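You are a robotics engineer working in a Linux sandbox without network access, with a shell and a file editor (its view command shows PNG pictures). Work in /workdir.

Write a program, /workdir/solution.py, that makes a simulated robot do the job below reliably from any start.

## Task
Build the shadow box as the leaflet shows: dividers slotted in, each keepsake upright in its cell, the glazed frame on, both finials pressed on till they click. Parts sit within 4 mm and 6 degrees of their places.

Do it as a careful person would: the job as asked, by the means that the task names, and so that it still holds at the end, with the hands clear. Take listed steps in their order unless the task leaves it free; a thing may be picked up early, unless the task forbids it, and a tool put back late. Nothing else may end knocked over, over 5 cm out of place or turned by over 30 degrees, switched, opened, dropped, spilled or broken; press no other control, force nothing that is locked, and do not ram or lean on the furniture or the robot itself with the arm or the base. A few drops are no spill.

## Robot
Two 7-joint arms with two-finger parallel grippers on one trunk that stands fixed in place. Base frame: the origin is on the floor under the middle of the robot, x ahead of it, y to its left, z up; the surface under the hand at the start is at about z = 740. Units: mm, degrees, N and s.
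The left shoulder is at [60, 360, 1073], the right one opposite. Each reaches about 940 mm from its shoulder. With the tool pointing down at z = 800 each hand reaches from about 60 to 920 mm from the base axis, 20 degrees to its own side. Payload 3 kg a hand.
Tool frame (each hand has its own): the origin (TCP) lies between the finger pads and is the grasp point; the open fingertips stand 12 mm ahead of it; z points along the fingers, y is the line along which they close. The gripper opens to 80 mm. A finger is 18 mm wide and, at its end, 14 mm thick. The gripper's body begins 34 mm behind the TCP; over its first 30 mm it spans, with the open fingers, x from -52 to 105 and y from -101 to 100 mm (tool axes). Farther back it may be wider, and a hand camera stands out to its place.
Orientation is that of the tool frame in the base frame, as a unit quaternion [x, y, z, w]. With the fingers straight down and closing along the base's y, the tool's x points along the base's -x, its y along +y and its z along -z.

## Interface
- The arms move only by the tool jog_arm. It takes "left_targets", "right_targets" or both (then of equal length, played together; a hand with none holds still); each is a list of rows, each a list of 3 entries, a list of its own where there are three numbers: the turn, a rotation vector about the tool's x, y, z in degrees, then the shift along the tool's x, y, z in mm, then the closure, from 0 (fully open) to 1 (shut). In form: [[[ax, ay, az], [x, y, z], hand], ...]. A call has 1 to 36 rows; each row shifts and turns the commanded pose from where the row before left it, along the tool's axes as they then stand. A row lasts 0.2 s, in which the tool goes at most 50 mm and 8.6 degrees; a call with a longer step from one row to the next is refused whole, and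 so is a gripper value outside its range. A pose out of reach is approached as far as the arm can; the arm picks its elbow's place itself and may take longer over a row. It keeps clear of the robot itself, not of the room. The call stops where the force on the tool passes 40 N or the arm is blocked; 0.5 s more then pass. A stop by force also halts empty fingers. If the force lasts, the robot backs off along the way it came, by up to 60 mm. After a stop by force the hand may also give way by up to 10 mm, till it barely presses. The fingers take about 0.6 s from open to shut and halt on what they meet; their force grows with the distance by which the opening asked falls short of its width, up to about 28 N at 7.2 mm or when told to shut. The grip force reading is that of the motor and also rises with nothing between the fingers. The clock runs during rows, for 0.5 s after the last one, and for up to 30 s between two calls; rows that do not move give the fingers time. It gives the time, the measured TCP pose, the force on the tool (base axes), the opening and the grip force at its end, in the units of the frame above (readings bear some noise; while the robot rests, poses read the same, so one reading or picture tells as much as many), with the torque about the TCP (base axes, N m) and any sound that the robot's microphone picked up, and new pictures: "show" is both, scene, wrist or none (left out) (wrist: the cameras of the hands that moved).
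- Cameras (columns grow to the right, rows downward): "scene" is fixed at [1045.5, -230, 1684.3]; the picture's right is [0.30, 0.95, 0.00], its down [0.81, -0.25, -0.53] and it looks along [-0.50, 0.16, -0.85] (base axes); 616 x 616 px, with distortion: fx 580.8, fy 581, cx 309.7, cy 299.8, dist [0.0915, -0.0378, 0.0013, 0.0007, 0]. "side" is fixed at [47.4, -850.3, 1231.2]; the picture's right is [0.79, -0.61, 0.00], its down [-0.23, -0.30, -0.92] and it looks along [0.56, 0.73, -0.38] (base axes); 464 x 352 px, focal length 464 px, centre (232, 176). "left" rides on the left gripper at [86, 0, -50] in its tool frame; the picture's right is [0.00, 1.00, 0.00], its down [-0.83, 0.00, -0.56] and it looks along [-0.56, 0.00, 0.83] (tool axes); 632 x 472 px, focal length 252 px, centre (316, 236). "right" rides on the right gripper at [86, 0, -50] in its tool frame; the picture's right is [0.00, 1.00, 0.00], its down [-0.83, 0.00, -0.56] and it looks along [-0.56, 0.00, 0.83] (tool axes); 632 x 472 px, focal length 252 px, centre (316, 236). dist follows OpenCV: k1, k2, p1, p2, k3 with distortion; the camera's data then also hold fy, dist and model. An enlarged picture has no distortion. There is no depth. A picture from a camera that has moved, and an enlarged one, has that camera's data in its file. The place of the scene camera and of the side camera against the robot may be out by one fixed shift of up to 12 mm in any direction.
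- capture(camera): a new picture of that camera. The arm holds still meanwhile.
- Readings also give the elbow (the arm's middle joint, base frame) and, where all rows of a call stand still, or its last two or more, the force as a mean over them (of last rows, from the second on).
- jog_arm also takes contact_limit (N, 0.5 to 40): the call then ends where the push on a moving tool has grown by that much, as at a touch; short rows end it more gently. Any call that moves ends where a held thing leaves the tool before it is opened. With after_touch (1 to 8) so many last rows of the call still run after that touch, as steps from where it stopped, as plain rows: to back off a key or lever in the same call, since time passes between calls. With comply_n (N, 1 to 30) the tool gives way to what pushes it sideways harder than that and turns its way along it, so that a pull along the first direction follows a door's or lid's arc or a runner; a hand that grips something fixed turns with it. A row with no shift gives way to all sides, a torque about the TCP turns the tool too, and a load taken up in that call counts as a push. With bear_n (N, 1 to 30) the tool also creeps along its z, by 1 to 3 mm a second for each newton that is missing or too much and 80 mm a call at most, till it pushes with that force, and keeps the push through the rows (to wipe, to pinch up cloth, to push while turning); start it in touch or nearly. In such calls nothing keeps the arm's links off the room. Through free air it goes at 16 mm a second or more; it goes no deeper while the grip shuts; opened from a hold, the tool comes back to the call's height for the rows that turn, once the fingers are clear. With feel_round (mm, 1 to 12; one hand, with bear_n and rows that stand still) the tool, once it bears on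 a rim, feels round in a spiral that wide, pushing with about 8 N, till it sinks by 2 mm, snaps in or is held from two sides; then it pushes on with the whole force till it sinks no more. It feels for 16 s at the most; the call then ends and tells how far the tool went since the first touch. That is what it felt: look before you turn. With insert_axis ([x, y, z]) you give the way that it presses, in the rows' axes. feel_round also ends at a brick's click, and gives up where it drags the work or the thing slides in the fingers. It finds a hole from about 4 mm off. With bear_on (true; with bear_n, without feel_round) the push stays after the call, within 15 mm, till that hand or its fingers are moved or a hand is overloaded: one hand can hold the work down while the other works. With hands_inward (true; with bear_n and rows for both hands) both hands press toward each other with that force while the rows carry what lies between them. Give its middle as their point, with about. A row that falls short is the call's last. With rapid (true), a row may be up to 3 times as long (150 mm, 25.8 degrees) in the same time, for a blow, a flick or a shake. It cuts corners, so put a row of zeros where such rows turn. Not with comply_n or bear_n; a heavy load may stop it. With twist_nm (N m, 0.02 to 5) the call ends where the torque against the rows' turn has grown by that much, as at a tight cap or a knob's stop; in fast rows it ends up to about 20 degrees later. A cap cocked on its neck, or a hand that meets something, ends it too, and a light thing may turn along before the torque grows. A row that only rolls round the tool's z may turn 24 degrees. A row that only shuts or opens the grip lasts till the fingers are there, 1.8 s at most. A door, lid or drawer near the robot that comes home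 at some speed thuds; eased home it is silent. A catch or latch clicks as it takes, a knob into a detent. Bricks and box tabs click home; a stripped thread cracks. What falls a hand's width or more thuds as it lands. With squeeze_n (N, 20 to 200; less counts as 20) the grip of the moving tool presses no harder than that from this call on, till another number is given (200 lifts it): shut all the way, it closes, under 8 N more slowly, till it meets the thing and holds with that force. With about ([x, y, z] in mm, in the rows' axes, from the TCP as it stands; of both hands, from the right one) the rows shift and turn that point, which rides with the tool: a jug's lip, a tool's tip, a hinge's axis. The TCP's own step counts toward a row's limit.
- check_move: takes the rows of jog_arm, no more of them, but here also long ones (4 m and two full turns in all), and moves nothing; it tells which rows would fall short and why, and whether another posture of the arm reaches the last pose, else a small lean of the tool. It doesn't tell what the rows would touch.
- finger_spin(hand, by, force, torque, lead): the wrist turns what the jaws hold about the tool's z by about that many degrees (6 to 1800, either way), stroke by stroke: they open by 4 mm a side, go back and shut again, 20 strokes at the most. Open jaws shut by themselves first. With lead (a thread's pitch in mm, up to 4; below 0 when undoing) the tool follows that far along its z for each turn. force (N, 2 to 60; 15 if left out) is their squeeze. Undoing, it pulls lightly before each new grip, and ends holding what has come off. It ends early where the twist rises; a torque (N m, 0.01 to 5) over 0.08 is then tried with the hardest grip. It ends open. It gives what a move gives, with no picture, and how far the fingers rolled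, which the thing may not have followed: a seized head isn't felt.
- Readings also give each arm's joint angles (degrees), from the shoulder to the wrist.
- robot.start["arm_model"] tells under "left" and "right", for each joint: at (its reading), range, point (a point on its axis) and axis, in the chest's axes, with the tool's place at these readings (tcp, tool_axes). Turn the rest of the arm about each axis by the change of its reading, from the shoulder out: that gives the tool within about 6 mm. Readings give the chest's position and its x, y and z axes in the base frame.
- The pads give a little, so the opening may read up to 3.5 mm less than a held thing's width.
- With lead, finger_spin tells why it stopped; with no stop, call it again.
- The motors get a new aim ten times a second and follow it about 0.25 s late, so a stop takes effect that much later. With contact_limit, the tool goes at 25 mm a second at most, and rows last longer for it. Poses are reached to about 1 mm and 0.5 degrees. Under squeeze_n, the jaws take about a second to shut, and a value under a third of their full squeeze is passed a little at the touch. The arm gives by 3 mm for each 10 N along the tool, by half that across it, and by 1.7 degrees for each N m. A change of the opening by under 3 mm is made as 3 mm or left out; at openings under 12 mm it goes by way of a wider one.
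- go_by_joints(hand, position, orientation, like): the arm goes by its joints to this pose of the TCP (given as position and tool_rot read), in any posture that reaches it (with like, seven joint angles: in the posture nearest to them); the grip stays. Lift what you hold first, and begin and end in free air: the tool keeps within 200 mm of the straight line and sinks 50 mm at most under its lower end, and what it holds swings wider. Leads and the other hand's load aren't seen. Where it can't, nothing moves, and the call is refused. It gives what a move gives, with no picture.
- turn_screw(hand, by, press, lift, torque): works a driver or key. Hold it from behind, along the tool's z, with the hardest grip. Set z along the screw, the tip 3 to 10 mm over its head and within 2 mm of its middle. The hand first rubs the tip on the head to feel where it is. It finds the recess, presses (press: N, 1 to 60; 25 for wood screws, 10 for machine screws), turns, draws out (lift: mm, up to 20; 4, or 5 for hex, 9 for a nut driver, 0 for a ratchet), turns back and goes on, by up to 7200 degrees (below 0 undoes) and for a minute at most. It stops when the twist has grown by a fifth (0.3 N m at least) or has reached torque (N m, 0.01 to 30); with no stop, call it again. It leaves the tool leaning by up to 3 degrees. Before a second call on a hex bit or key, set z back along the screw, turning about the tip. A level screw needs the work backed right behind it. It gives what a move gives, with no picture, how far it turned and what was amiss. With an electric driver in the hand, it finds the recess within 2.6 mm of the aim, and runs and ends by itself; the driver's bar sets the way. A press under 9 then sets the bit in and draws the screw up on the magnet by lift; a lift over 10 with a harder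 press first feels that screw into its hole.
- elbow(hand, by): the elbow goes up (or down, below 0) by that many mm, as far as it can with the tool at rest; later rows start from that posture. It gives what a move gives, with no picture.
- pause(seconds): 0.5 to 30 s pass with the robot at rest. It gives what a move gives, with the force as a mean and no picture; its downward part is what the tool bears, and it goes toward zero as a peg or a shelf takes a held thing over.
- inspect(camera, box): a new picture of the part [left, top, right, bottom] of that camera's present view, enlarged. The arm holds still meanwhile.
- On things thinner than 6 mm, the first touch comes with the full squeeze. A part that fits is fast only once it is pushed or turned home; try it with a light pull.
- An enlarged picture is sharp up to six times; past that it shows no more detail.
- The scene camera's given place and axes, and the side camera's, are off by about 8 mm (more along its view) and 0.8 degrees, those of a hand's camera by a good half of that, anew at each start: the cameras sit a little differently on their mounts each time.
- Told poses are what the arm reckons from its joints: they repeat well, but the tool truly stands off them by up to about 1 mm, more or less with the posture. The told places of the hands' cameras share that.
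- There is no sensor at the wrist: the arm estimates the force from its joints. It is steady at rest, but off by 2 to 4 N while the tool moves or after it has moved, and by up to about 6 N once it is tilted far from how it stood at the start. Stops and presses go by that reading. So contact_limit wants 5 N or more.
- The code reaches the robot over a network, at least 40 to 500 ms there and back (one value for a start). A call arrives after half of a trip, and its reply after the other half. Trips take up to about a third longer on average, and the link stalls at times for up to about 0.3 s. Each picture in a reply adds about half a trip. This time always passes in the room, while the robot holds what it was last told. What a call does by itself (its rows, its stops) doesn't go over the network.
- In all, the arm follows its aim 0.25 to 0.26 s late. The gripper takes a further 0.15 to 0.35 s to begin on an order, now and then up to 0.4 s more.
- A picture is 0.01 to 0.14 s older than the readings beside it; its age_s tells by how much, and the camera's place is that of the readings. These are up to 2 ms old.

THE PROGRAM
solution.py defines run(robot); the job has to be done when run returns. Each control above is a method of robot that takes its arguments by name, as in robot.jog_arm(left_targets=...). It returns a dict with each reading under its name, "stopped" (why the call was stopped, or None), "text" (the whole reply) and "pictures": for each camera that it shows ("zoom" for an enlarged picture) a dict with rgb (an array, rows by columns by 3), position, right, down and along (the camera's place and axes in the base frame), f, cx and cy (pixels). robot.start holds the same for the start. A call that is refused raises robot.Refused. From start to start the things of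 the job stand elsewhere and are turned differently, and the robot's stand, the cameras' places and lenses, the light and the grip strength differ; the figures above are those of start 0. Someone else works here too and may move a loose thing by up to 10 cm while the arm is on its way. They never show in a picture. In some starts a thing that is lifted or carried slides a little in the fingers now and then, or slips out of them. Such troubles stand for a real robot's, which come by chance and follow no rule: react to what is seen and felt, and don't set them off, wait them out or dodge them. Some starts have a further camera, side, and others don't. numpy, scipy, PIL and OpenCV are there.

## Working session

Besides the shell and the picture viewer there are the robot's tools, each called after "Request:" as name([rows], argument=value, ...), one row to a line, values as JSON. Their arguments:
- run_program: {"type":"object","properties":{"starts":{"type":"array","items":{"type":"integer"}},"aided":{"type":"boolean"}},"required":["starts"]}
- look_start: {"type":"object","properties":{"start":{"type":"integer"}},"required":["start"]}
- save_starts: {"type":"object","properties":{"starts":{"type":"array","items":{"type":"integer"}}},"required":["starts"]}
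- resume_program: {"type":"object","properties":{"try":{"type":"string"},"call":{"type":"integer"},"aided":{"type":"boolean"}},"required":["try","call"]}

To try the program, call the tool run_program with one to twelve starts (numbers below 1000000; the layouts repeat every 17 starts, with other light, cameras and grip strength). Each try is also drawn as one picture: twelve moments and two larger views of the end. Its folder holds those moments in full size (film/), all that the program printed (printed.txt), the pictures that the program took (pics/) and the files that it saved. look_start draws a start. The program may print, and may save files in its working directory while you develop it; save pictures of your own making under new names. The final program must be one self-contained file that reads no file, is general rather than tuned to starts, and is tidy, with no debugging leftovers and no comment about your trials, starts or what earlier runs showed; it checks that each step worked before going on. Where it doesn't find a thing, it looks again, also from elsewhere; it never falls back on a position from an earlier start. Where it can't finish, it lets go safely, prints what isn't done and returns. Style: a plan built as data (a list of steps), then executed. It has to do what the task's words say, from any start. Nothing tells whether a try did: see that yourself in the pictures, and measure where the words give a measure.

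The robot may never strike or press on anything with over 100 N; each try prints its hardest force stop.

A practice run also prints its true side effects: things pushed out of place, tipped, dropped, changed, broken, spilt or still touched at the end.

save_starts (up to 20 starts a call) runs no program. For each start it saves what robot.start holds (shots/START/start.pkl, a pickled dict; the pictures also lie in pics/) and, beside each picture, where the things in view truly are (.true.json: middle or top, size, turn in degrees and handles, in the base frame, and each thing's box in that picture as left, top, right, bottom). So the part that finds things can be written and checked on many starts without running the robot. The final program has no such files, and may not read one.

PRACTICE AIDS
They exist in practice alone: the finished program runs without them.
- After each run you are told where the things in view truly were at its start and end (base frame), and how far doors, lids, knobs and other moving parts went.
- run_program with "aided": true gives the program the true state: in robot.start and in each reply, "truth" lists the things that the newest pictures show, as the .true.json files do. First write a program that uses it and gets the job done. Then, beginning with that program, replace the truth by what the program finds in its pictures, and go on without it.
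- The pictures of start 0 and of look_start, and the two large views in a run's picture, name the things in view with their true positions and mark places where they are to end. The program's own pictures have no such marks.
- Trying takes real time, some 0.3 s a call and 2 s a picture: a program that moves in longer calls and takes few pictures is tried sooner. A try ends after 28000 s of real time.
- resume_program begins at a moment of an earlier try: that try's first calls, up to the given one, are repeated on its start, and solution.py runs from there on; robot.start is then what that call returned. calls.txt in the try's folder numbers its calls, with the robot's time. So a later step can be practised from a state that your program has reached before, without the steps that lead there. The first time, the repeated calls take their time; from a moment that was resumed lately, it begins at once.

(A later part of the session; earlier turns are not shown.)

```bash
cd /workdir && cat src/p9_build.py
```

```text
# ---------------------------------------------------------------- building

ATTEMPTS = 16   # moves and checks that one step may take
AMENDMENTS = 8  # times that parts are put right again
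TOUCH = 7       # N at which a hand that feels its way stops
GIVE = 1.8      # by how much arm and pads yield before a thing slides


class Builder(Surveyor):
    """Carries out the steps. Each action moves the work on by one stage and tells if it is done."""

    def __init__(self, robot):
        super().__init__(robot)
        self.todo, self.amendments = list(PLAN), 0

    def build(self):
        self.get_bearings()
        while self.todo:
            self.carry_out(self.todo[0])
            done = self.todo.pop(0)
            if any(step.action == 'lay_on' for step in (done, *self.todo[:1])):
                self.amend()

    def carry_out(self, step):
        scene = self.scene
        goal = (scene.case.pose @ step.place).p
        free = [part for part in scene.parts if part.kind is step.kind and not part.place]
        thing = min(free, key=lambda part: np.linalg.norm(part.middle - goal) if part.pose else np.inf)
        reason, setbacks = 'it did not come to rest in its place', 0
        for attempt in range(ATTEMPTS):
            try:
                if attempt and not self.covered():
                    self.examine(scene.landmark)
                self.examine(thing, 40 * (setbacks % 3))
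                if getattr(self, step.action)(thing, step.place):
                    if step in PLAN:
                        thing.pose, thing.place = scene.case.pose @ step.place, step.place
                    return
            except Setback as setback:
                reason, setbacks = str(setback), setbacks + 1
                self.let_go()
                thing.astray = True
        raise Setback(reason)

    def amend(self):
        """Just before and after the frame goes on: add the steps that bring shifted parts back."""
        scene, frame = self.scene, self.scene.frame
        self.examine(scene.landmark)
        built = [part for part in scene.parts if part.place]
        keepsakes = [part for part in built if isinstance(part.kind, Round)]
        shifts = np.array([self.shift_of(part, scene.landmark.views) for part in keepsakes])
        if frame.place:     # a small shift of them all is the frame's play on its pegs
            shifts -= np.clip(np.median(shifts, 0), -1.2, 1.2)
        strays = [part for part in built if isinstance(part.kind, Divider) and not self.still_slotted(part)]
        strays += [part for part, shift in zip(keepsakes, shifts) if np.linalg.norm(shift) > 3
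                   and not (self.look_closely(part, 0) and self.stands(part, part.place, 3))]
        if strays and self.amendments == AMENDMENTS:
            print('Left out of place:', ', '.join(part.kind.name for part in strays))
        elif strays:
            self.redo(strays)

    def redo(self, strays):
        scene, frame = self.scene, self.scene.frame
        self.amendments += 1
        steps = [step for step in PLAN if any(np.allclose(part.place.p, step.place.p) for part in strays)]
        for part in strays:
            part.place = None
        if frame.place:
            frame.place, home = None, scene.case.pose.inverse @ frame.home
            steps = [Step('take_off', FRAME, *home.p.round(), home.yaw), *steps, PLAN[scene.parts.index(frame)]]
        self.todo[:0] = steps

    def still_slotted(self, divider):
        """Whether the frame holds it in, or the latest views of the case show its crest."""
        crest = divider.pose(strung(corners(80 * SIDES, (0,), (divider.kind.height,))))
        shown = (view.sample(divider.kind.paint.match(view.colours(250)), view.project(crest))
                 for view in self.scene.case.views)
        return self.scene.under_glass(divider) or any(np.nan_to_num(match).mean() > 0.45 for match in shown)

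    def covered(self):
        """Whether the case lies under a frame that is not yet known to be seated."""
        case, frame = self.scene.case, self.scene.frame
        return frame.pose and not frame.place and np.linalg.norm(frame.pose.p - case.pose.p) < 80

    # ------------------------------------------------------------ the leaflet's actions

    def slot_in(self, divider, place):
        """Being longer than the hollow, a divider stands on the floor only if it is in its slots."""
        aside, above = self.misplacement(divider, place)
        if aside < 6 and above < 2.5:
            return True
        self.transfer(divider, place)
        return False

    def stand_in(self, keepsake, place):
        if self.stands(keepsake, place, 2.5):
            return True
        if not (self.stands(keepsake, place, 27) and not self.plan(keepsake, place) and self.slide(keepsake)):
            self.transfer(keepsake, place)
        return False

    def lay_on(self, frame, place):
        """Only with both pegs through its holes does the frame lie flat on the rim."""
        aside, above = self.misplacement(frame, place)
        if aside > 10 or above > 2.5:
            if self.covered() and frame.home:     # it may have shifted the case, which it now hides
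                place = self.scene.case.pose.inverse @ frame.home
            self.transfer(frame, place)
            return False
        goal = self.scene.case.pose @ place
        frame.place = place
        self.scene.update(frame, Pose.level(*frame.pose.p[:2], goal.p[2], wrapped(frame.pose.yaw, goal.yaw, 180)))
        return True

    def take_off(self, frame, place):
        if not self.covered():
            return True
        self.transfer(frame, place)
        return False

    def press_on(self, finial, place):
        aside, above = self.misplacement(finial, place)
        if aside > 6 or above > 4:
            self.transfer(finial, place)
            return False
        if not finial.clicked:
            finial.pose = Pose((self.scene.case.pose @ place).p)
            arm = self.touch(finial, self.choose(Planner(self.scene, finial).presses(self.arms)))
            clicks = arm.clicks
            for force in (20, 26, 30):
                if arm.clicks == clicks:
                    arm.move(arm.aim, rest=10, bear_n=force)
            self.back_off(arm)
            finial.clicked, finial.presses = arm.clicks > clicks, finial.presses + 1
        if not finial.clicked and finial.presses == 3:
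            print('A finial is on its peg and pressed hard, but no click was heard.')
            return True
        return finial.clicked

    def stands(self, keepsake, place, tolerance):
        aside, above = self.misplacement(keepsake, place)
        return aside < tolerance and above < 3 and keepsake.pose.tilt < 12

    def misplacement(self, thing, place):
        """By how much the thing is beside and above its place."""
        goal, kind = self.scene.case.pose @ place, thing.kind
        points = kind.hull if kind.solids else kind.middle[None]
        offsets = min(((thing.pose @ symmetry)(points) - goal(points) for symmetry in kind.turns),
                      key=np.linalg.norm)
        return np.linalg.norm(offsets[:, :2], axis=1).max(), np.abs(offsets[:, 2]).max()

    # ------------------------------------------------------------ from one place to another

    def feasible(self, transfer):
        """Whether the arms can follow the whole way."""
        arm = transfer.arm
        self.make_way_for(arm)
        way = [*self.way(arm, transfer.approach), transfer.pick, *self.way(arm, transfer.put, transfer.pick)]
        return arm.can_follow(way) and (not transfer.handed or self.feasible(transfer.handed))

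    def choose(self, transfers):
        return next(filter(self.feasible, transfers[:30]), None)

    def plan(self, thing, place):
        """A transfer that takes the thing straight to its place, if there is one."""
        kind, planner = thing.kind, Planner(self.scene, thing)
        goals = [(0, self.scene.case.pose @ place @ symmetry) for symmetry in kind.turns]
        if isinstance(kind, Box):
            return (self.choose(planner.best(self.arms, kind.grips, goals))
                    or self.choose(planner.relays(self.arms, goals)))
        if thing.pose.tilt < 45:
            return self.choose(planner.best(self.arms, kind.grips, goals, range(0, 28, 2)))
        return None

    def detours(self, thing, near):
        """Lists of transfers, the most useful first, that set the thing on the mat as nearly upright as can be."""
        kind, tilt, planner = thing.kind, thing.pose.tilt, Planner(self.scene, thing)
        if tilt < 45:
            yield planner.best(self.arms, kind.grips, planner.resting(near, [0]))
        if isinstance(kind, Round):
            if tilt > 125:
                yield planner.relays(self.arms, planner.resting(near, [0]))
            if tilt > 45:
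                yield planner.best(self.arms, kind.turning_grips, planner.resting(thing.middle, range(-110, 111, 10)),
                                   range(0, 9, 2))
            yield planner.best(self.arms, planner.pinches(), planner.resting(thing.middle, [tilt]))

    def transfer(self, thing, place):
        """Bring the thing to its place, or else to a spot from where that can be done."""
        case, transfer = self.scene.case, self.plan(thing, place)
        if not transfer:
            return self.set_aside(thing, (case.pose @ place).p * (1, 0.5, 1) - X * 150)
        arm = transfer.arm
        in_case = case.pose.inverse @ transfer.put @ transfer.grip.pose.inverse
        if not self.covered():
            # The same hand, turned the same way, shares its errors between looking and placing.
            self.look_closely(self.scene.landmark, arm.attitude(transfer.put)[3], [arm])
        self.pick_up(thing, transfer)
        self.carry(arm, case.pose @ in_case)
        if thing.kind is not FRAME:
            self.check_case(arm)
        clicks = arm.clicks
        self.set_down(arm, case.pose @ in_case, transfer.drop)
        thing.clicked = arm.clicks > clicks

    def set_aside(self, thing, near):
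        transfer = next(filter(None, map(self.choose, self.detours(thing, near))), None)
        if transfer:
            goal = transfer.put @ transfer.grip.pose.inverse
            self.pick_up(thing, transfer)
            self.carry(transfer.arm, goal)
            self.set_down(transfer.arm, goal, transfer.drop)
        elif not (isinstance(thing.kind, Round) and self.slide(thing)):
            raise Setback(f'no hand can get at the {thing.kind.name}')

    # ------------------------------------------------------------ taking

    def align(self, arm, goal):
        """Go to the goal, and again till the arm also reads that it is there."""
        for _ in range(4):
            error = arm.measured.inverse @ goal
            if np.linalg.norm(error(SPHERE * 50) - SPHERE * 50, axis=1).max() < 0.6:
                break
            if arm.aim is goal:
                arm.aim = arm.measured
            self.go(arm, goal, rest=3)
        arm.aim = goal

    @staticmethod
    def feel(arm, goal):
        """Go gently to the goal or till a touch; gives how far off the goal still is."""
        arm.move(goal, pace=3, contact_limit=TOUCH)
        return np.linalg.norm(arm.measured.p - goal.p)

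    @staticmethod
    def back_off(arm):
        arm.move(arm.aim.shifted(Z * 35), pace=10, rest=2)
        arm.aim = arm.measured

    def pick_up(self, thing, transfer):
        if transfer.handed:
            return self.take_over(thing, transfer)
        arm, thing.backdrop = transfer.arm, self.scene.landmark.views
        arm.width = transfer.opening
        self.travel(arm, transfer.approach)
        self.align(arm, arm.aim)
        self.check_unmoved(thing, arm)
        self.seize(thing, transfer)
        thing.home = thing.home or thing.pose
        self.go(arm, arm.aim.shifted(Z * 20), pace=8)

    def take_over(self, thing, transfer):
        """The other hand picks the thing up and holds it out; this one takes it from there."""
        giver, arm = transfer.handed.arm, transfer.arm
        self.pick_up(thing, transfer.handed)
        self.carry(giver, transfer.pick @ transfer.grip.pose.inverse)
        self.align(giver, giver.aim)
        arm.width = transfer.opening
        try:
            self.cross(arm, transfer.approach)
            self.align(arm, transfer.pick @ Pose(-Z * 35))
            self.seize(thing, transfer)
        except Setback:
            arm.move(transfer.approach)
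            self.park(arm)
            raise
        arm.load.origin, giver.load = transfer.put, None
        giver.grip(transfer.handed.grip.width + 15)
        self.go(giver, giver.aim @ Pose(-Z * 90), pace=15)

    def seize(self, thing, transfer):
        """Feel the way to the pick and close the fingers."""
        arm, grip, name = transfer.arm, transfer.grip, thing.kind.name
        if all(self.feel(arm, transfer.pick) > 3.5 for _ in range(2)):
            raise Setback(f'the fingers met something on their way to the {name}')
        arm.grip(0)
        if abs(arm.opening - grip.width) > min(10 if grip.improvised else 3.5, grip.width / 2):
            arm.grip(transfer.opening)
            raise Setback(f'the fingers missed the {name}')
        short = transfer.pick.inverse(arm.measured.p) * (1, 0, 1)
        arm.load = Load(thing, (grip.pose @ Pose(short)).inverse, arm.measured, arm.opening)

    def check_unmoved(self, thing, arm):
        """A last glance; it is left out where a closer look has just proved it wrong."""
        kind = thing.kind
        if thing.missed_at is not None and np.linalg.norm(thing.middle - thing.missed_at) < 2.5:
            return
        if isinstance(kind, Round):
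            shift = self.shift_of(thing, [arm.look(thing.middle + SPHERE * 34)])
        elif thing.pose.tilt > 15:
            return
        else:
            pose, quality = fit_edges(kind, thing.pose, [arm.look()], 5, (2, 2, 0.01, 0.01, 0.01, 1))
            shift = pose.p - thing.pose.p if quality > 0.2 else np.inf
        if np.linalg.norm(shift) > 4:
            thing.missed_at = thing.middle
            raise Setback(f'the {kind.name} has been moved')

    # ------------------------------------------------------------ setting down

    def carry(self, arm, goal):
        """Bring the held thing high over this pose."""
        self.travel(arm, self.aloft(arm, goal @ arm.load.pose.inverse), pace=30, spin=6)
        self.check_hold(arm)

    @staticmethod
    def check_hold(arm):
        if not arm.holds():
            raise Setback(f'the {arm.load.thing.kind.name} slipped')

    def check_case(self, arm):
        landmark = self.scene.landmark
        pose, quality = fit_edges(landmark.kind, landmark.pose, [arm.look()], 5, (2, 2, 1, 0.01, 0.01, 0.7),
                                  self.scene.guides(landmark))
        if quality < 0.2 or np.linalg.norm(pose.p - landmark.pose.p) > 4:
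            raise Setback('the case has been moved')

    def set_down(self, arm, goal, drop):
        """Lower the held thing to this pose and let go."""
        thing = arm.load.thing
        seated = self.lower(arm, goal @ arm.load.pose.inverse, drop)
        self.check_hold(arm)
        if not seated:
            raise Setback(f'the {thing.kind.name} would not go down')
        self.release(arm, arm.opening + Planner.RELEASE)
        thing.pose = thing.pose.shifted(-Z * drop)

    def lower(self, arm, put, drop=0):
        """Lower the loaded hand to this pose, feeling for the way where it is stopped; tells if it got there."""
        kind = arm.load.thing.kind
        slack = 12 if isinstance(kind, Round) and kind is not FINIAL else 5
        arm.move(self.aloft(arm, put))
        self.align(arm, put.shifted(Z * {FRAME: 22, FINIAL: 11}.get(kind, 31 - drop)))
        for height in kind.catches:
            self.sway_past(arm, put.shifted(Z * height), 1.6)
        for sway in (1.6, 2.8):
            if self.feel(arm, put.shifted(-Z)) < slack:
                return True
            self.sway_past(arm, put.at_height(arm.measured.p[2]), sway)
        return self.feel(arm, put.shifted(-Z)) < slack

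    @staticmethod
    def sway_past(arm, pose, sway):
        """Sink slowly past this pose, swaying every way, so that edges find their slots and holes their pegs."""
        strokes = [pose.shifted(turn(Z * 150 * count) @ X * sway + Z * up)
                   for count, up in enumerate(np.linspace(2.5, -2.5, 31))]
        arm.move(pose.shifted(Z * 2.5), *strokes, pose.shifted(-Z * 2.5), pace=sway, contact_limit=12)

    def release(self, arm, opening):
        load, arm.load = arm.load, None
        load.thing.pose, load.thing.astray = arm.measured @ load.pose, False
        arm.grip(opening)
        self.back_off(arm)

    def let_go(self):
        """Put back what a hand still holds, and lift the hands clear."""
        for arm in self.arms:
            if arm.holds():
                arm.move(*self.way(arm, arm.load.origin)[:2], pace=30)
                self.lower(arm, arm.load.origin)
                self.release(arm, arm.opening + 8)
            elif arm.load:
                lost = arm.measured @ arm.load.pose
                arm.load.thing.pose, arm.load = Pose.level(*lost.p[:2], MAT_Z, lost.yaw), None
            arm.move(self.aloft(arm, arm.aim))

    # ------------------------------------------------------------ with shut fingers

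    def touch(self, thing, transfer):
        """Set shut fingers on the thing; gives the arm."""
        if not transfer:
            raise Setback(f'no hand can get at the {thing.kind.name}')
        arm = transfer.arm
        arm.width = 0
        self.travel(arm, transfer.put.shifted(Z * 6))
        self.align(arm, arm.aim)
        if not arm.move(arm.aim.shifted(-Z * 14), pace=1.5, contact_limit=5):
            raise Setback(f'the {thing.kind.name} was not felt')
        return arm

    def slide(self, thing):
        """Take a thing to the middle of whichever cell it is in by pressing on it; tells if that could be tried."""
        cells = self.scene.case.pose([step.place.p for step in PLAN if step.action == 'stand_in'])
        *way, down = min(cells - thing.middle, key=np.linalg.norm)
        way, planner = np.array([*way, 0]), Planner(self.scene, thing)
        if not (2 < np.linalg.norm(way) < 27 and down > -20):
            return False
        nudges, presses = planner.nudges(self.arms, way)[:15], planner.presses(self.arms)[:15]
        transfer = self.choose(nudges + presses if thing.pose.tilt < 170 else presses + nudges)
        if transfer:
            arm = self.touch(thing, transfer)
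            arm.move(arm.aim, arm.aim, arm.aim.shifted(way + unit(way) * GIVE), pace=1, rest=2, bear_n=6)
            thing.pose = thing.pose.shifted(way)
            self.back_off(arm)
        return bool(transfer)


def run(robot):
    builder = Builder(robot)
    try:
        builder.build()
    except (Setback, robot.Refused) as trouble:
        print(f'Stopped: {trouble}. Not done:', '; '.join(map(str, builder.todo)))
    try:
        builder.let_go()
        for arm in builder.arms:
            builder.park(arm)
    except (Setback, robot.Refused) as trouble:
        print(f'The hands are not parked: {trouble}.')
```

```bash
cd /workdir && cat dev/t_mat.py dev/t_mat2.py dev/t_277.py dev/ends.py dev/measure.py dev/mk.py
```

```text
import sys,os,pickle
sys.argv=[sys.argv[0],'x','/tmp/new.py']
sys.path.insert(0,'/workdir/dev')
from t_233 import *
from multiprocessing import Pool
np.set_printoptions(suppress=True,precision=1,linewidth=220)
A.joint_axes=lambda s: np.zeros((7,3)); A.zeros=np.zeros(7)
def first_views(d):
    L,R=A('left'),A('right')
    fs=sorted((f for f in glob.glob(d+'/pics/*.png') if not f.split('/')[-1].startswith('000')),key=lambda f:int(f.split('/')[-1].split('_')[0]))
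    if len(fs)>14 and 'left' in fs[0] and 'right' in fs[3]: return [load(f,L if 'left' in f else R) for f in fs[:4]],L,R
    if os.path.exists(d+'/log.pkl'):
        recs=[r for r in pickle.load(open(d+'/log.pkl','rb')).get('views',[]) if r['n']>0][:4]
        if [r['hand'] for r in recs]!=['left','left','right','right'] or recs[3]['n']>25: return None
        vs=[]
        for r in recs:
            arm=L if r['hand']=='left' else R; p=dict(r['pic']); p['rgb']=cv2.imdecode(p['png'],1); arm.measured=Pose(*r['tool']); vs.append(View(p,arm))
        return vs,L,R
def truth(n):
    for f in glob.glob(f'/workdir/shots/{n%17}/**/*.true.json',recursive=True):
        T=json.load(open(f)); T=T if isinstance(T,list) else T.get('things',T)
        ds=[t for t in T if 'divider' in t['name']]
        if len(ds)==4: return np.mean([t['centre'] for t in ds],0)[:2]-(89,270)
def one(d):
    r=first_views(d)
    if not r: return
    views,L,R=r; n=int(d.split('start')[-1]); T=truth(n)
    if T is None: return
    score,mat,chart=bearings(views,[L,R])
    s2,m2=Map(views, (200, -650), (950, 650), 5).seek_box(MAT, TABLE_Z, range(84, 97, 3))[0]
    f14=fit_edges(MAT,mat,views,14); f36=fit_edges(MAT,mat,views,36)
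    return f"{d[-13:]} {score:.2f} seek {mat.p[:2]-T} again {s2:.2f} {m2.p[:2]-T} f14 {f14[0].p[:2]-T} {f14[1]:.2f} f36 {f36[0].p[:2]-T} {f36[1]:.2f}"
if __name__=='__main__':
    ds={int(d.split('start')[-1]):d for d in sorted(glob.glob('/workdir/runs/*_start*')) if d.split('start')[-1].isdigit() and (os.path.exists(d+'/log.pkl') or len(glob.glob(d+'/pics/*.png'))>20)}
    print(len(ds))
    with Pool(2) as p:
        for l in p.imap(one,list(ds.values())):
            if l: print(l,flush=True)
import sys,os,pickle
sys.argv=[sys.argv[0],'x','/tmp/new.py']
sys.path.insert(0,'/workdir/dev')
from t_233 import *
from multiprocessing import Pool
cv2.setNumThreads(1)
np.set_printoptions(suppress=True,precision=1,linewidth=220)
A.joint_axes=lambda s: np.zeros((7,3)); A.zeros=np.zeros(7)
def truth(n):
    for f in glob.glob(f'/workdir/shots/{n%17}/**/*.true.json',recursive=True):
        T=json.load(open(f)); T=T if isinstance(T,list) else T.get('things',T)
        ds=[t for t in T if 'divider' in t['name']]
        if len(ds)==4: return np.mean([t['centre'] for t in ds],0)[:2]-(90,270)
def one(d):
    L,R=A('left'),A('right'); T=truth(int(d.split('start')[-1]))
    fs=sorted((f for f in glob.glob(d+'/pics/*.png') if not f.split('/')[-1].startswith('000')),key=lambda f:int(f.split('/')[-1].split('_')[0]))
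    if T is None or not ('left' in fs[0] and 'right' in fs[3] and all('zoom' in f for f in fs[4:14]) and not any('zoom' in f for f in fs[14:22])): return d+' skipped'
    views=[load(f,L if 'left' in f else R) for f in fs[:4]]
    score,mat,chart=bearings(views,[L,R])
    case = fit_edges(CASE, chart.seek_box(CASE, MAT_Z)[0][1], views, 36)[0]
    for arm,g in ((R,fs[4:9]),(L,fs[9:14])):
        own=[load(f,arm) for f in g]
        case,q,arm.mount,arm.zeros=best_fit(calibrate(arm,case@Pose.level(0,0,0,y),own) for y in (0,90))
    sweep=[load(f,L if 'left' in f else R) for f in fs[14:22]]
    f14=fit_edges(MAT,mat,views,22); f36=fit_edges(MAT,mat,views,36); s=fit_edges(MAT,f36[0],views+sweep,36)
    off=[fit_edges(MAT,Pose((*T,740),mat.R).shifted(Y*y),views,22)[0].p[1]-T[1] for y in (-20,-15,15,20)]
    return f"{d[-13:]} {score:.2f} seek {mat.p[:2]-T} f14 {f14[0].p[:2]-T} {f14[1]:.2f} f36 {f36[0].p[:2]-T} {f36[1]:.2f} sweep {s[0].p[:2]-T} {s[0].yaw:.2f} {s[1]:.2f} off {np.array(off)}"
if __name__=='__main__':
    ds={int(d.split('start')[-1]):d for d in sorted(glob.glob('/workdir/runs/*_start*')) if d.split('start')[-1].isdigit() and len(glob.glob(d+'/pics/*.png'))>26}
    with Pool(2) as p:
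        for l in p.imap(one,list(ds.values())[::-1]):
            if l: print(l,flush=True)
import sys
sys.path.insert(0,'/workdir/dev')
from t_mat2 import *
def files(d): return sorted((f for f in glob.glob(d+'/pics/*.png') if not f.split('/')[-1].startswith('000')),key=lambda f:int(f.split('/')[-1].split('_')[0]))
def setup(d):
    L,R=A('left'),A('right'); fs=files(d)
    if 'zoom' not in fs[9] : fs=fs[9:]
    if not ('left' in fs[0] and 'right' in fs[3] and all('zoom' in f for f in fs[4:14]) and not any('zoom' in f for f in fs[14:22])): return None
    views=[load(f,L if 'left' in f else R) for f in fs[:4]]
    score,mat,chart=bearings(views,[L,R])
    case = fit_edges(CASE, chart.seek_box(CASE, MAT_Z)[0][1], views, 36)[0]
    for arm,g in ((R,fs[4:9]),(L,fs[9:14])):
        own=[load(f,arm) for f in g]
        case,q,arm.mount,arm.zeros=best_fit(calibrate(arm,case@Pose.level(0,0,0,y),own) for y in (0,90))
    sweep=[load(f,L if 'left' in f else R) for f in fs[14:22]]
    s=Surveyor.__new__(Surveyor); s.scene=Scene(); s.scene.mat=fit_edges(MAT,mat,views,22)[0]; s.scene.case.pose=case.at_height(MAT_Z)
    return s,sweep+views,L,R
if __name__=='__main__':
    d='/workdir/runs/083_start277'
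    s,views,L,R=setup(d); print(s.scene.mat.p,s.scene.case.pose.p,L.white_balance.round(2).tolist(),R.white_balance.round(2).tolist(),L.mount.p,R.mount.p)
    chart=s.chart(views,s.scene.masks())
    for k in (LONG_DIVIDER,SHORT_DIVIDER): print([(round(float(a),2),p.p,p.yaw) for a,p in chart.seek_box(k,RACK_Z)])
    s.find_parts(views)
    for t in s.scene.known(): print(t.kind.name,t.middle,round(t.pose.yaw))
    lay=chart.layers(TEAL,RACK_Z+10,RACK_Z+24)[:,70:190,330:500]
    lay=[*lay,np.nanmean(lay,0),*[lay[0]*0]*2]
    Image.fromarray(cv2.resize((np.nan_to_num(np.vstack([np.hstack(lay[k:k+5]) for k in (0,5,10)]),nan=0.3)*255).astype(np.uint8),None,fx=1.8,fy=1.8)).save('/tmp/m.png')
    t=min((p for p in s.scene.parts if p.kind is LONG_DIVIDER),key=lambda p:np.linalg.norm(p.middle-s.scene.case.pose.p))
    r=s.fit_box(t,t.pose,[load(d+f'/pics/{n}_zoom.png',L) for n in ('081','084')]); print(r and (r.p,r.yaw,r.tilt))
"""ends.py runprefix: last film frame (enlarged) and last close-up of each try"""
import sys, glob, numpy as np
from PIL import Image, ImageDraw
runs=sorted(glob.glob(f'/workdir/runs/{sys.argv[1]}*')); tiles=[]
for r in runs:
    zs=sorted(glob.glob(r+'/pics/*zoom*.png'),key=lambda f:int(f.split('/')[-1].split('_')[0]))
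    import json
    wide=[z for z in zs if json.load(open(z[:-4]+'.json'))['f']<450]
    a=Image.open(sorted(glob.glob(r+'/film/*.png'))[-1]).convert('RGB').resize((316,236))
    b=Image.open(wide[-1]).convert('RGB').resize((316,236))
    t=Image.new('RGB',(632,236)); t.paste(a,(0,0)); t.paste(b,(316,0)); ImageDraw.Draw(t).text((4,4),r.split('/')[-1]+' '+open(r+'/printed.txt').read()[:60],fill='yellow'); tiles.append(t)
out=Image.new('RGB',(1264,236*((len(tiles)+1)//2)))
for i,t in enumerate(tiles): out.paste(t,(632*(i%2),236*(i//2)))
out.save('/tmp/ends.png')
"""measure.py < lines 'start: case x,y,yaw; 4 dividers; reel watch bottle toad rose thimble cog knob nest; frame; finial'"""
import sys, numpy as np
names='div div div div reel watch bottle toadstool rose thimble cog knob nest frame finial'.split()
P={'div':[(0,29),(0,-29),(33,0),(-33,0)],'reel':[(-66,58)],'watch':[(0,58)],'bottle':[(66,58)],'toadstool':[(-66,0)],'rose':[(0,0)],'thimble':[(66,0)],'cog':[(-66,-58)],'knob':[(0,-58)],'nest':[(66,-58)],'frame':[(0,0)],'finial':[(103,0),(-103,0)]}
for line in sys.stdin:
    s,rest=line.split(':'); d=[tuple(map(float,t.split(','))) for t in rest.split()]; assert len(d)==16,(s,len(d))
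    x,y,a=d[0]; a=np.radians(a); R=np.array([[np.cos(a),-np.sin(a)],[np.sin(a),np.cos(a)]]); o=np.array([x,y])-R@(0,9.5)
    e=[min(np.linalg.norm(R.T@(np.array(p)-o)-q) for q in P[n]) for n,p in zip(names,d[1:])]
    print(s,'worst %.1f mm'%max(e),names[int(np.argmax(e))],np.round(e,1))
"""mk.py [final] | [run:first:last[:call] ...]: assemble solution.py"""
import sys, glob, pickle, re
import numpy as np
s = ''.join(open(n).read() for n in sorted(glob.glob('/workdir/src/p*.py')))
if sys.argv[1:] != ['final']:
    d = open('/workdir/dev/log.py').read(); R = []
    for spec in sys.argv[1:]:
        run, first, last, *call = spec.split(':'); first, last = int(first), int(last)
        states = pickle.load(open(f'/workdir/runs/{run}/states.pkl', 'rb'))['states']; n, st = states[first]; n = int(call[0]) if call else n
        line = [l for l in open(f'/workdir/runs/{run}/calls.txt') if re.match(rf'\s*{n}\b', l)][0]; print(run, 'resume at call', n, '|', line.strip()[:70])
        R.append((np.array([float(re.findall(r'\d+\.\d+', line)[0])]), first, last, n, st, states.get(13, (0, st))[1]['things'][15][0]))
    if R: d = d.replace('#RESUME#', f'RESUME = {pickle.dumps(R)!r}')
    s += d
open('/workdir/solution.py', 'w').write(s); compile(s, 'solution.py', 'exec')
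```

```bash
cd /workdir && cat src/p8_looking.py
```

```text
# ---------------------------------------------------------------- moving about and looking


def stance(ahead, aside, up, lean, yaw=0):
    """Where the tool stands to look at something, relative to that."""
    return Pose.level(0, 0, 0, yaw) @ Pose((ahead, aside, up), pointing_down(0, lean))


OVERVIEW = [stance(70, 0, 200, -15)]
WIDE_STANCES = [stance(70, aside, 200, -15) for aside in (-70, 70)]
ROUND_STANCES = [stance(0, 75, 100, 0), stance(35, 0, 120, -15), stance(0, -75, 100, 0)]
SIDE_STANCES = [stance(-40, 0, 75, 12, yaw) for yaw in (-75, 75)]
BOX_STANCES = [stance(35, 75, 165, -15), stance(35, -75, 165, -15)]
ASTRAY_STANCES = [stance(35, 100, 150, -15), stance(70, 0, 165, -15), stance(35, -100, 150, -15)]
CALIBRATION = [(-28, 0, 195, 0, -45), (25, 0, 190, -15, 0), (-70, 0, 175, 18, 0), (-8, 0, 182, 0, 60),
               (-15, 0, 200, 0, 125)]


class Surveyor:
    """Moves the hands over the table and keeps the scene up to date from what they see."""

    def __init__(self, robot):
        self.arms = [Arm(robot, 'left'), Arm(robot, 'right')]
        self.scene, self.active = Scene(), None

    # ------------------------------------------------------------ travel

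    def aloft(self, arm, pose):
        """The pose raised, if need be, till the hand and what it holds clear all that stands."""
        outline = [pose(hand_outline(arm.width))]
        held = arm.load and arm.load.thing
        if held:
            outline.append((pose @ arm.load.pose)(held.kind.points))
        highest = self.scene.obstacles(held)[:, 2].max(initial=MAT_Z + 53)
        return pose.shifted(Z * max(0, highest + 9 - np.vstack(outline)[:, 2].min()))

    def way(self, arm, goal, start=None):
        """Up, across and down; a hand that tips far does so at the height of the higher end."""
        ends = [self.aloft(arm, pose) for pose in (start or arm.aim, goal)]
        if angle_between(*(end.R[:, 2] for end in ends)) > 40:
            ends = [end.at_height(max(end.p[2] for end in ends)) for end in ends]
        return [*ends, goal]

    def go(self, arm, *way, **options):
        """A move that is to meet nothing."""
        if stop := arm.move(*way, **options):
            raise Setback(stop)

    def stops(self, arm, goal):
        """Where to halt on the way. Far out, where a wall may be, the hand doesn't turn much,
        and a long way outward is broken: either would swing the elbow out."""
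        start, end, _ = self.way(arm, goal)
        out = [max(0, pose.p[1] * arm.side - 280) for pose in (start, end)]
        if max(out) > 70 and np.linalg.norm(arm.attitude(end) - arm.attitude(start)) > 55:
            return [pose.shifted(-Y * arm.side * far) for pose, far in zip((start, end), out)]
        outward = (end.p - start.p)[1] * arm.side
        if outward > 200 and end.p[1] * arm.side > 200:
            return [end.shifted((start.p - end.p) * 90 / outward)]
        return []

    def unwind(self, arm):
        """A wound-up arm goes back to a plain posture, high over the table and only with both hands empty."""
        if arm.wound_up and not any(one.load for one in self.arms):
            here = self.aloft(arm, arm.aim)
            inward = Pose((here.p[0], 150 * arm.side, here.p[2]), here.R)
            for retreat in (here, inward, Pose((520, *inward.p[1:]), here.R)):
                if not arm.move(self.aloft(arm, arm.aim), retreat, retreat.at_height(980)):
                    break
            if arm.measured.p[2] > 920:
                arm.unwind()

    def cross(self, arm, goal, **options):
        """Go to the goal over all that stands."""
        self.unwind(arm)
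        arm.raise_elbow()
        for stop in self.stops(arm, goal):
            self.go(arm, *self.way(arm, stop), **options)
            arm.raise_elbow()
        self.go(arm, *self.way(arm, goal), **options)

    def park(self, arm):
        rest = Pose((590, 410 * arm.side, 950), pointing_down())
        if np.linalg.norm(arm.aim.p - rest.p) > 20:
            self.cross(arm, rest)

    def make_way_for(self, arm):
        self.active = arm
        for other in self.arms:
            if other is not arm:
                self.park(other)
        self.unwind(arm)

    def travel(self, arm, goal, **options):
        self.make_way_for(arm)
        self.cross(arm, goal, rest=3, **options)
        if np.linalg.norm(arm.measured.p - goal.p) > 6:
            arm.aim = arm.measured
            raise Setback(f'the {arm.name} hand fell short')

    # ------------------------------------------------------------ looking

    def vantages(self, arm, target, stances, yaw=0):
        """The stances round the target that the arm can take, tipped toward or from it as need be."""
        axis = unit(np.cross(Z, target - arm.shoulder))
        obstacles = self.scene.obstacles()
        poses = []
        for one in stances:
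            tipped = (Pose(target, turn(axis * tip) @ turn(Z * yaw)) @ one for tip in (0, -8, 8, -16, 16, -24, 24))
            poses += itertools.islice((pose for pose in tipped if arm.reaches(pose) and
                                       self.scene.room(pose, OPEN, obstacles) > 15), 1)
        return poses

    def views(self, arm, poses, points=None):
        views = []
        for pose in poses:
            arm.width = OPEN
            self.travel(arm, pose)
            views.append(arm.look(points))
        return views

    def views_of(self, target, stances, yaws=(0,), points=None, arms=None):
        """Views of the target from as many of the stances as one hand can take."""
        arms = sorted(arms or self.arms, key=lambda arm: -arm.side * target[1] - 220 * (arm is self.active))
        choices = [(arm, self.vantages(arm, target, stances, yaw)) for arm in arms for yaw in yaws]
        for arm, poses in sorted(choices, key=lambda choice: -len(choice[1])):
            self.make_way_for(arm)
            if poses and arm.can_follow([self.aloft(arm, arm.aim), *poses]):
                return self.views(arm, poses, points)
        return []

    def sweep(self, shift=0):
        """Views of the whole mat and its surroundings."""
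        spots = [(side * (across + shift), along + shift) for side in SIDES
                 for across, along in ((380, 110), (380, -70), (120, -70), (120, 110))]
        return [view for spot in spots for view in self.views_of(self.scene.mat((*spot, 8)), OVERVIEW)]

    def chart(self, views, masks):
        """A map of the mat and the table beside it."""
        extent = self.scene.mat(corners((-570, 570), (-180, 210), (0,)))
        return Map(views, extent.min(0), extent.max(0), 2, masks)

    # ------------------------------------------------------------ first bearings

    def get_bearings(self):
        """A poor calibration is done over; if it stays poor, it is as good as that arm allows."""
        for shift, least_quality in ((0, 0.65), (70, 0.6), (-50, 0.5)):
            try:
                views = self.find_mat(shift)
                self.find_case(views, least_quality)
                self.scene.mat = fit_edges(MAT, self.scene.mat, views, 22)[0]
                self.find_parts(self.sweep() + views)
                return
            except Setback as setback:
                reason = setback
        raise reason

    def find_mat(self, shift):
        """Find the mat, and take its grey for each camera's white balance."""
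        views = []
        for arm in self.arms:
            poses = [Pose((460 + shift, y * arm.side, 1020), pointing_down(0, -15)) for y in (340, 110)]
            views += self.views(arm, poses)
        score, mat = Map(views, (200, -650), (950, 650), 5).seek_box(MAT, TABLE_Z, range(84, 97, 3))[0]
        if score < 0.3:
            raise Setback('the mat was not found')
        points = mat(corners(range(-400, 401, 8), range(-150, 151, 8), (MAT.height,)))
        for arm in self.arms:
            colours = np.vstack([view.sample(view.raw * view.clear_of()[..., None], view.project(points))
                                 for view in views if view.arm is arm])
            arm.white_balance = 1 / np.nanmedian(colours / (colours.mean(1, keepdims=True) + 1e-3), 0)
        self.scene.mat = mat
        return views

    def find_case(self, views, least_quality):
        """Find the case, calibrate both cameras on it, and tell by its ring which way it faces."""
        case = fit_edges(CASE, self.chart(views, []).seek_box(CASE, MAT_Z)[0][1], views, 36)[0]
        close_views = []
        for arm in reversed(self.arms):
            stances = [stance(*numbers, -arm.side * yaw) for *numbers, yaw in CALIBRATION]
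            own = self.views(arm, self.vantages(arm, case(CASE.middle), stances), case(CASE.hull * 1.25))
            guesses = [case @ Pose.level(0, 0, 0, yaw) for yaw in (0, 90)]
            case, quality, arm.mount, arm.zeros = best_fit(calibrate(arm, guess, own) for guess in guesses)
            if quality < least_quality or len(own) < 4:
                arm.mount, arm.zeros = Pose(), np.zeros(7)
                raise Setback(f'the {arm.name} camera did not make out the case')
            close_views += own
        ends = [case @ symmetry for symmetry in CASE.turns]
        gold = []
        for end in ends:
            ring = end(RING + CIRCLE[:13] * 8.5)
            gold.append(max(np.nan_to_num(view.sample(GOLD.match(view.colours(250)), view.project(ring))).mean()
                            for view in close_views))
        if abs(gold[0] - gold[1]) < 0.15:
            raise Setback('the ring of the case was not found')
        self.scene.case.pose = ends[np.argmax(gold)].at_height(MAT_Z)

    def find_parts(self, views):
        scene = self.scene
        for kinds in ([FRAME], [LONG_DIVIDER, SHORT_DIVIDER]):
            chart = self.chart(views, scene.masks())
            for part in scene.parts:
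                if part.kind in kinds:
                    self.assign(part, chart)
        dividers = [part.pose for part in scene.known() if isinstance(part.kind, Divider)]
        if dividers:
            scene.rack.pose = Pose(np.mean([pose.p for pose in dividers], 0), dividers[0].R).at_height(MAT_Z)
        chart = self.chart(views, scene.masks())
        for part in scene.parts:
            if isinstance(part.kind, Round):
                self.assign(part, chart)

    def assign(self, thing, chart, avoid=()):
        """Put the thing at the likeliest place on the map that is not spoken for."""
        kind = thing.kind
        if isinstance(kind, Round):
            candidates = chart.seek_round(kind, self.scene.ground(chart.at(0)))
        elif thing is self.scene.landmark:      # it is nearly square, and a shove turns it but little
            candidates = chart.seek_box(kind, thing.pose.p[2], thing.pose.yaw + np.arange(-42, 43, 3))
        elif thing.astray:
            candidates = chart.seek_fallen(kind)
        else:
            candidates = chart.seek_box(kind, RACK_Z if isinstance(kind, Divider) else MAT_Z)
        taken = [other.middle for other in self.scene.known(thing)
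                 if other.kind in (kind, WATCH, REEL, NEST) and not self.scene.under_glass(other)]
        for score, pose in candidates:
            if score > 0.12 and all(np.linalg.norm((pose(kind.middle) - spot)[:2]) > 16 for spot in (*taken, *avoid)):
                thing.pose = pose
                return True
        return False

    # ------------------------------------------------------------ one thing

    def examine(self, thing, first_yaw=0):
        """Fix the thing's pose from close by; if it is not where it was, look ever farther round."""
        scene, last, empty = self.scene, thing.pose, []
        if last and self.look_closely(thing, first_yaw):
            return
        thing.astray = True
        if isinstance(thing.kind, Round) and thing.backdrop and self.search_case(thing, first_yaw):
            return
        for search, yaw in enumerate((40, 0, 80, 40)):
            if last and search == 0:
                views = self.views_of(last(thing.kind.middle), WIDE_STANCES)
            else:
                views = self.sweep(20 * (search - 2))
            masks = [] if thing.kind in (CASE, FRAME) else scene.masks(thing, look_inside=search % 2)
            for _ in range(3 if search else 2):
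                if views and self.assign(thing, self.chart(views, masks), empty):
                    if self.look_closely(thing, yaw):
                        return
                    empty.append(thing.middle)
                    thing.pose = last
            if search == 0:
                empty.clear()
        raise Setback(f'the {thing.kind.name} was not found')

    def search_case(self, thing, yaw):
        """Look for a round thing wherever the case looks other than it did before the thing was taken."""
        last, extent = thing.pose, self.scene.case.pose(CASE.hull * 1.15)
        views = self.views(thing.backdrop[0].arm, [view.tool for view in thing.backdrop], extent)
        chart = Map(views, extent.min(0), extent.max(0), 2)
        for score, thing.pose in chart.seek_newcomer(thing.kind, self.scene.ground(chart.at(0)), thing.backdrop):
            if score > 0.35 and self.look_closely(thing, yaw):
                return True
        thing.pose = last
        return False

    def look_closely(self, thing, yaw, arms=None):
        kind = thing.kind
        if isinstance(kind, Round):
            loose_finial = kind is FINIAL and thing.middle[2] < MAT_Z + 40
            stances = ROUND_STANCES + SIDE_STANCES if loose_finial else ROUND_STANCES
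            views = self.views_of(thing.middle, stances, (yaw, -yaw), thing.middle + SPHERE * 38)
        else:
            yaws, stances = (yaw, yaw + 45, yaw - 45), BOX_STANCES
            if isinstance(kind, Divider):
                yaws = sorted((wrapped(thing.pose.yaw + flip) for flip in (0, 180)), key=abs)
                stances = ASTRAY_STANCES if thing.astray else stances
            surroundings = thing.pose(kind.hull + (15 + 20 * thing.astray) * np.sign(kind.hull - kind.middle))
            views = self.views_of(thing.middle, stances, yaws, surroundings, arms)
        if len(views) < 2:
            return False
        if isinstance(kind, Round):
            pose = self.fit_round(thing, views)
            if pose and pose.tilt > 9 and stances is ROUND_STANCES:
                middle = pose(kind.middle)
                views += self.views_of(middle, SIDE_STANCES, (yaw, -yaw), middle + SPHERE * 38, [views[0].arm])
                pose = self.fit_round(thing, views)
        elif thing is self.scene.landmark:
            pose = self.fit_box(thing, thing.pose, views)
        else:
            pose = not thing.astray and self.fit_box(thing, thing.pose, views) or self.fit_fallen(thing, views)
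        if pose is None:
            return False
        thing.views = views
        self.scene.update(thing, pose)
        return True

    def patches(self, thing, views, reach):
        return [Patch(view, thing.kind, thing.pose, reach, self.scene.hiding(thing, view.camera.p))
                for view in views]

    def shift_of(self, thing, views):
        """The shift of a round thing from its pose in these views; a long one if they don't show it."""
        patches, fits = self.patches(thing, views, 7), []
        for guess in (climb(patches, thing.pose, (3, 3, 0, 0, 0)), thing.pose):
            for patch in patches:
                patch.learn(guess, 1.5)
            pose = climb(patches, guess, (1, 1, 0, 0, 0))
            if max(patch.likeness(pose) for patch in patches) < 0.8:
                break
            fits.append((pose.p - thing.pose.p, evidence(patches, pose)))
        return best_fit(fits)[0] if fits else 50 * Z

    def fit_round(self, thing, views):
        kind = thing.kind

        def leaning(near):
            return filter(None, (self.scene.astride(kind, near, shift) for shift in range(-16, 17, 2)))

        patches = self.patches(thing, views, 12)
        pose = fit_round(patches, thing.pose, 12, leaning)
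        if kind is FINIAL or thing.astray:
            settled = self.settle(kind, patches, pose)
            if kind is FINIAL or evidence(patches, settled) > 0.96 * evidence(patches, pose):
                pose = settled
        if kind is REEL and pose.tilt > 90:     # both its ends look alike
            pose = kind.lying(pose(kind.middle), -pose.R[:, 2])
        if np.median([patch.likeness(pose) for patch in patches]) < 1.2 or not self.scene.could_rest(thing, pose):
            return None
        if kind is WATCH and thing.astray and pose.tilt < 45 and sum(shows_hub(view, pose) for view in views) < 2:
            return None
        if pose.tilt < 45 and (tipped := self.scene.astride(kind, pose)):
            tipped = climb(patches, tipped, (1, 1, 0, 0, 0))
            tipped = climb(patches, self.scene.astride(kind, tipped) or tipped, (0.5, 0.5, 0, 0, 0))
            if evidence(patches, tipped) > (1 if kind is FINIAL else 0.92) * evidence(patches, pose):
                return tipped
        if pose.tilt < 9:
            pose = climb(patches, kind.lying(pose(kind.middle), Z), (0.5, 0.5, 0.5, 0, 0))
        return kind.lying(pose(kind.middle), pose.R[:, 2])

    def settle(self, kind, patches, pose):
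        """The likeliest way to rest on the ground here; a plain shape or a shadow can mislead a free fit."""
        middle = pose(kind.middle)
        grounds = np.unique(self.scene.ground(middle + CIRCLE * 4).round())
        levels = [z for z in grounds if -7 < middle[2] - kind.middle[2] - z < (7 if kind is FINIAL else 11)]
        guesses = [kind.lying(middle, turn(axis * tilt) @ Z) for tilt in kind.rests
                   for axis in (CIRCLE[::2] if tilt % 180 else [X])]
        if levels:
            guesses = [guess.shifted(Z * (z - guess(kind.points)[:, 2].min())) for guess in guesses for z in levels]
        fits = (climb(patches, guess, (1, 1, 0 if levels else 1, 0, 0)) for guess in guesses)
        best = max(fits, key=lambda fit: evidence(patches, fit))
        return climb(patches, best, (0.5, 0.5, 0, 8 * (45 < best.tilt < 170), 0))

    def fit_fallen(self, thing, views):
        """A box that has gone astray is found by its colour; unless it has toppled, its edges then tell more."""
        patches = self.patches(thing, views, 30)
        pose = fit_fallen(patches, thing.pose)
        likeness = np.median([patch.likeness(pose) for patch in patches])
        if likeness > 0.6 and (thing.kind is FRAME or pose.tilt < 15):
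            return self.fit_box(thing, pose, views) or (pose if likeness > 1.2 else None)
        return pose if likeness > 1.2 else None

    def fit_box(self, thing, start, views):
        """A box is taken to lie level at its usual height unless the views clearly tell otherwise."""
        kind = thing.kind
        level = Pose.level(*start.p[:2], self.scene.rest_height(kind, start), start.yaw)
        near, far = (fit_edges(kind, level, views, reach, guides=self.scene.guides(thing)) for reach in (9, 36))
        pose, quality = far if far[1] > near[1] + 0.05 else near
        if thing is not self.scene.landmark:
            leeway = (20, 20, 5, 2 if kind is FRAME else 0.01, 4, 10)
            free, free_quality = best_fit(fit_edges(kind, guess, views, 14, leeway) for guess in (start, pose))
            rise = (free(kind.hull) - pose(kind.hull))[:, 2]
            lowest, highest = (-5, 2.5) if kind is FRAME else (-8, 8)
            if (rise.min() < lowest or rise.max() > highest) and free_quality > quality:
                pose, quality = free, free_quality
        convincing = rough_agreement(kind, pose, views) > 0.7 if kind is CASE else quality > 0.4
        return pose if convincing else None
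```

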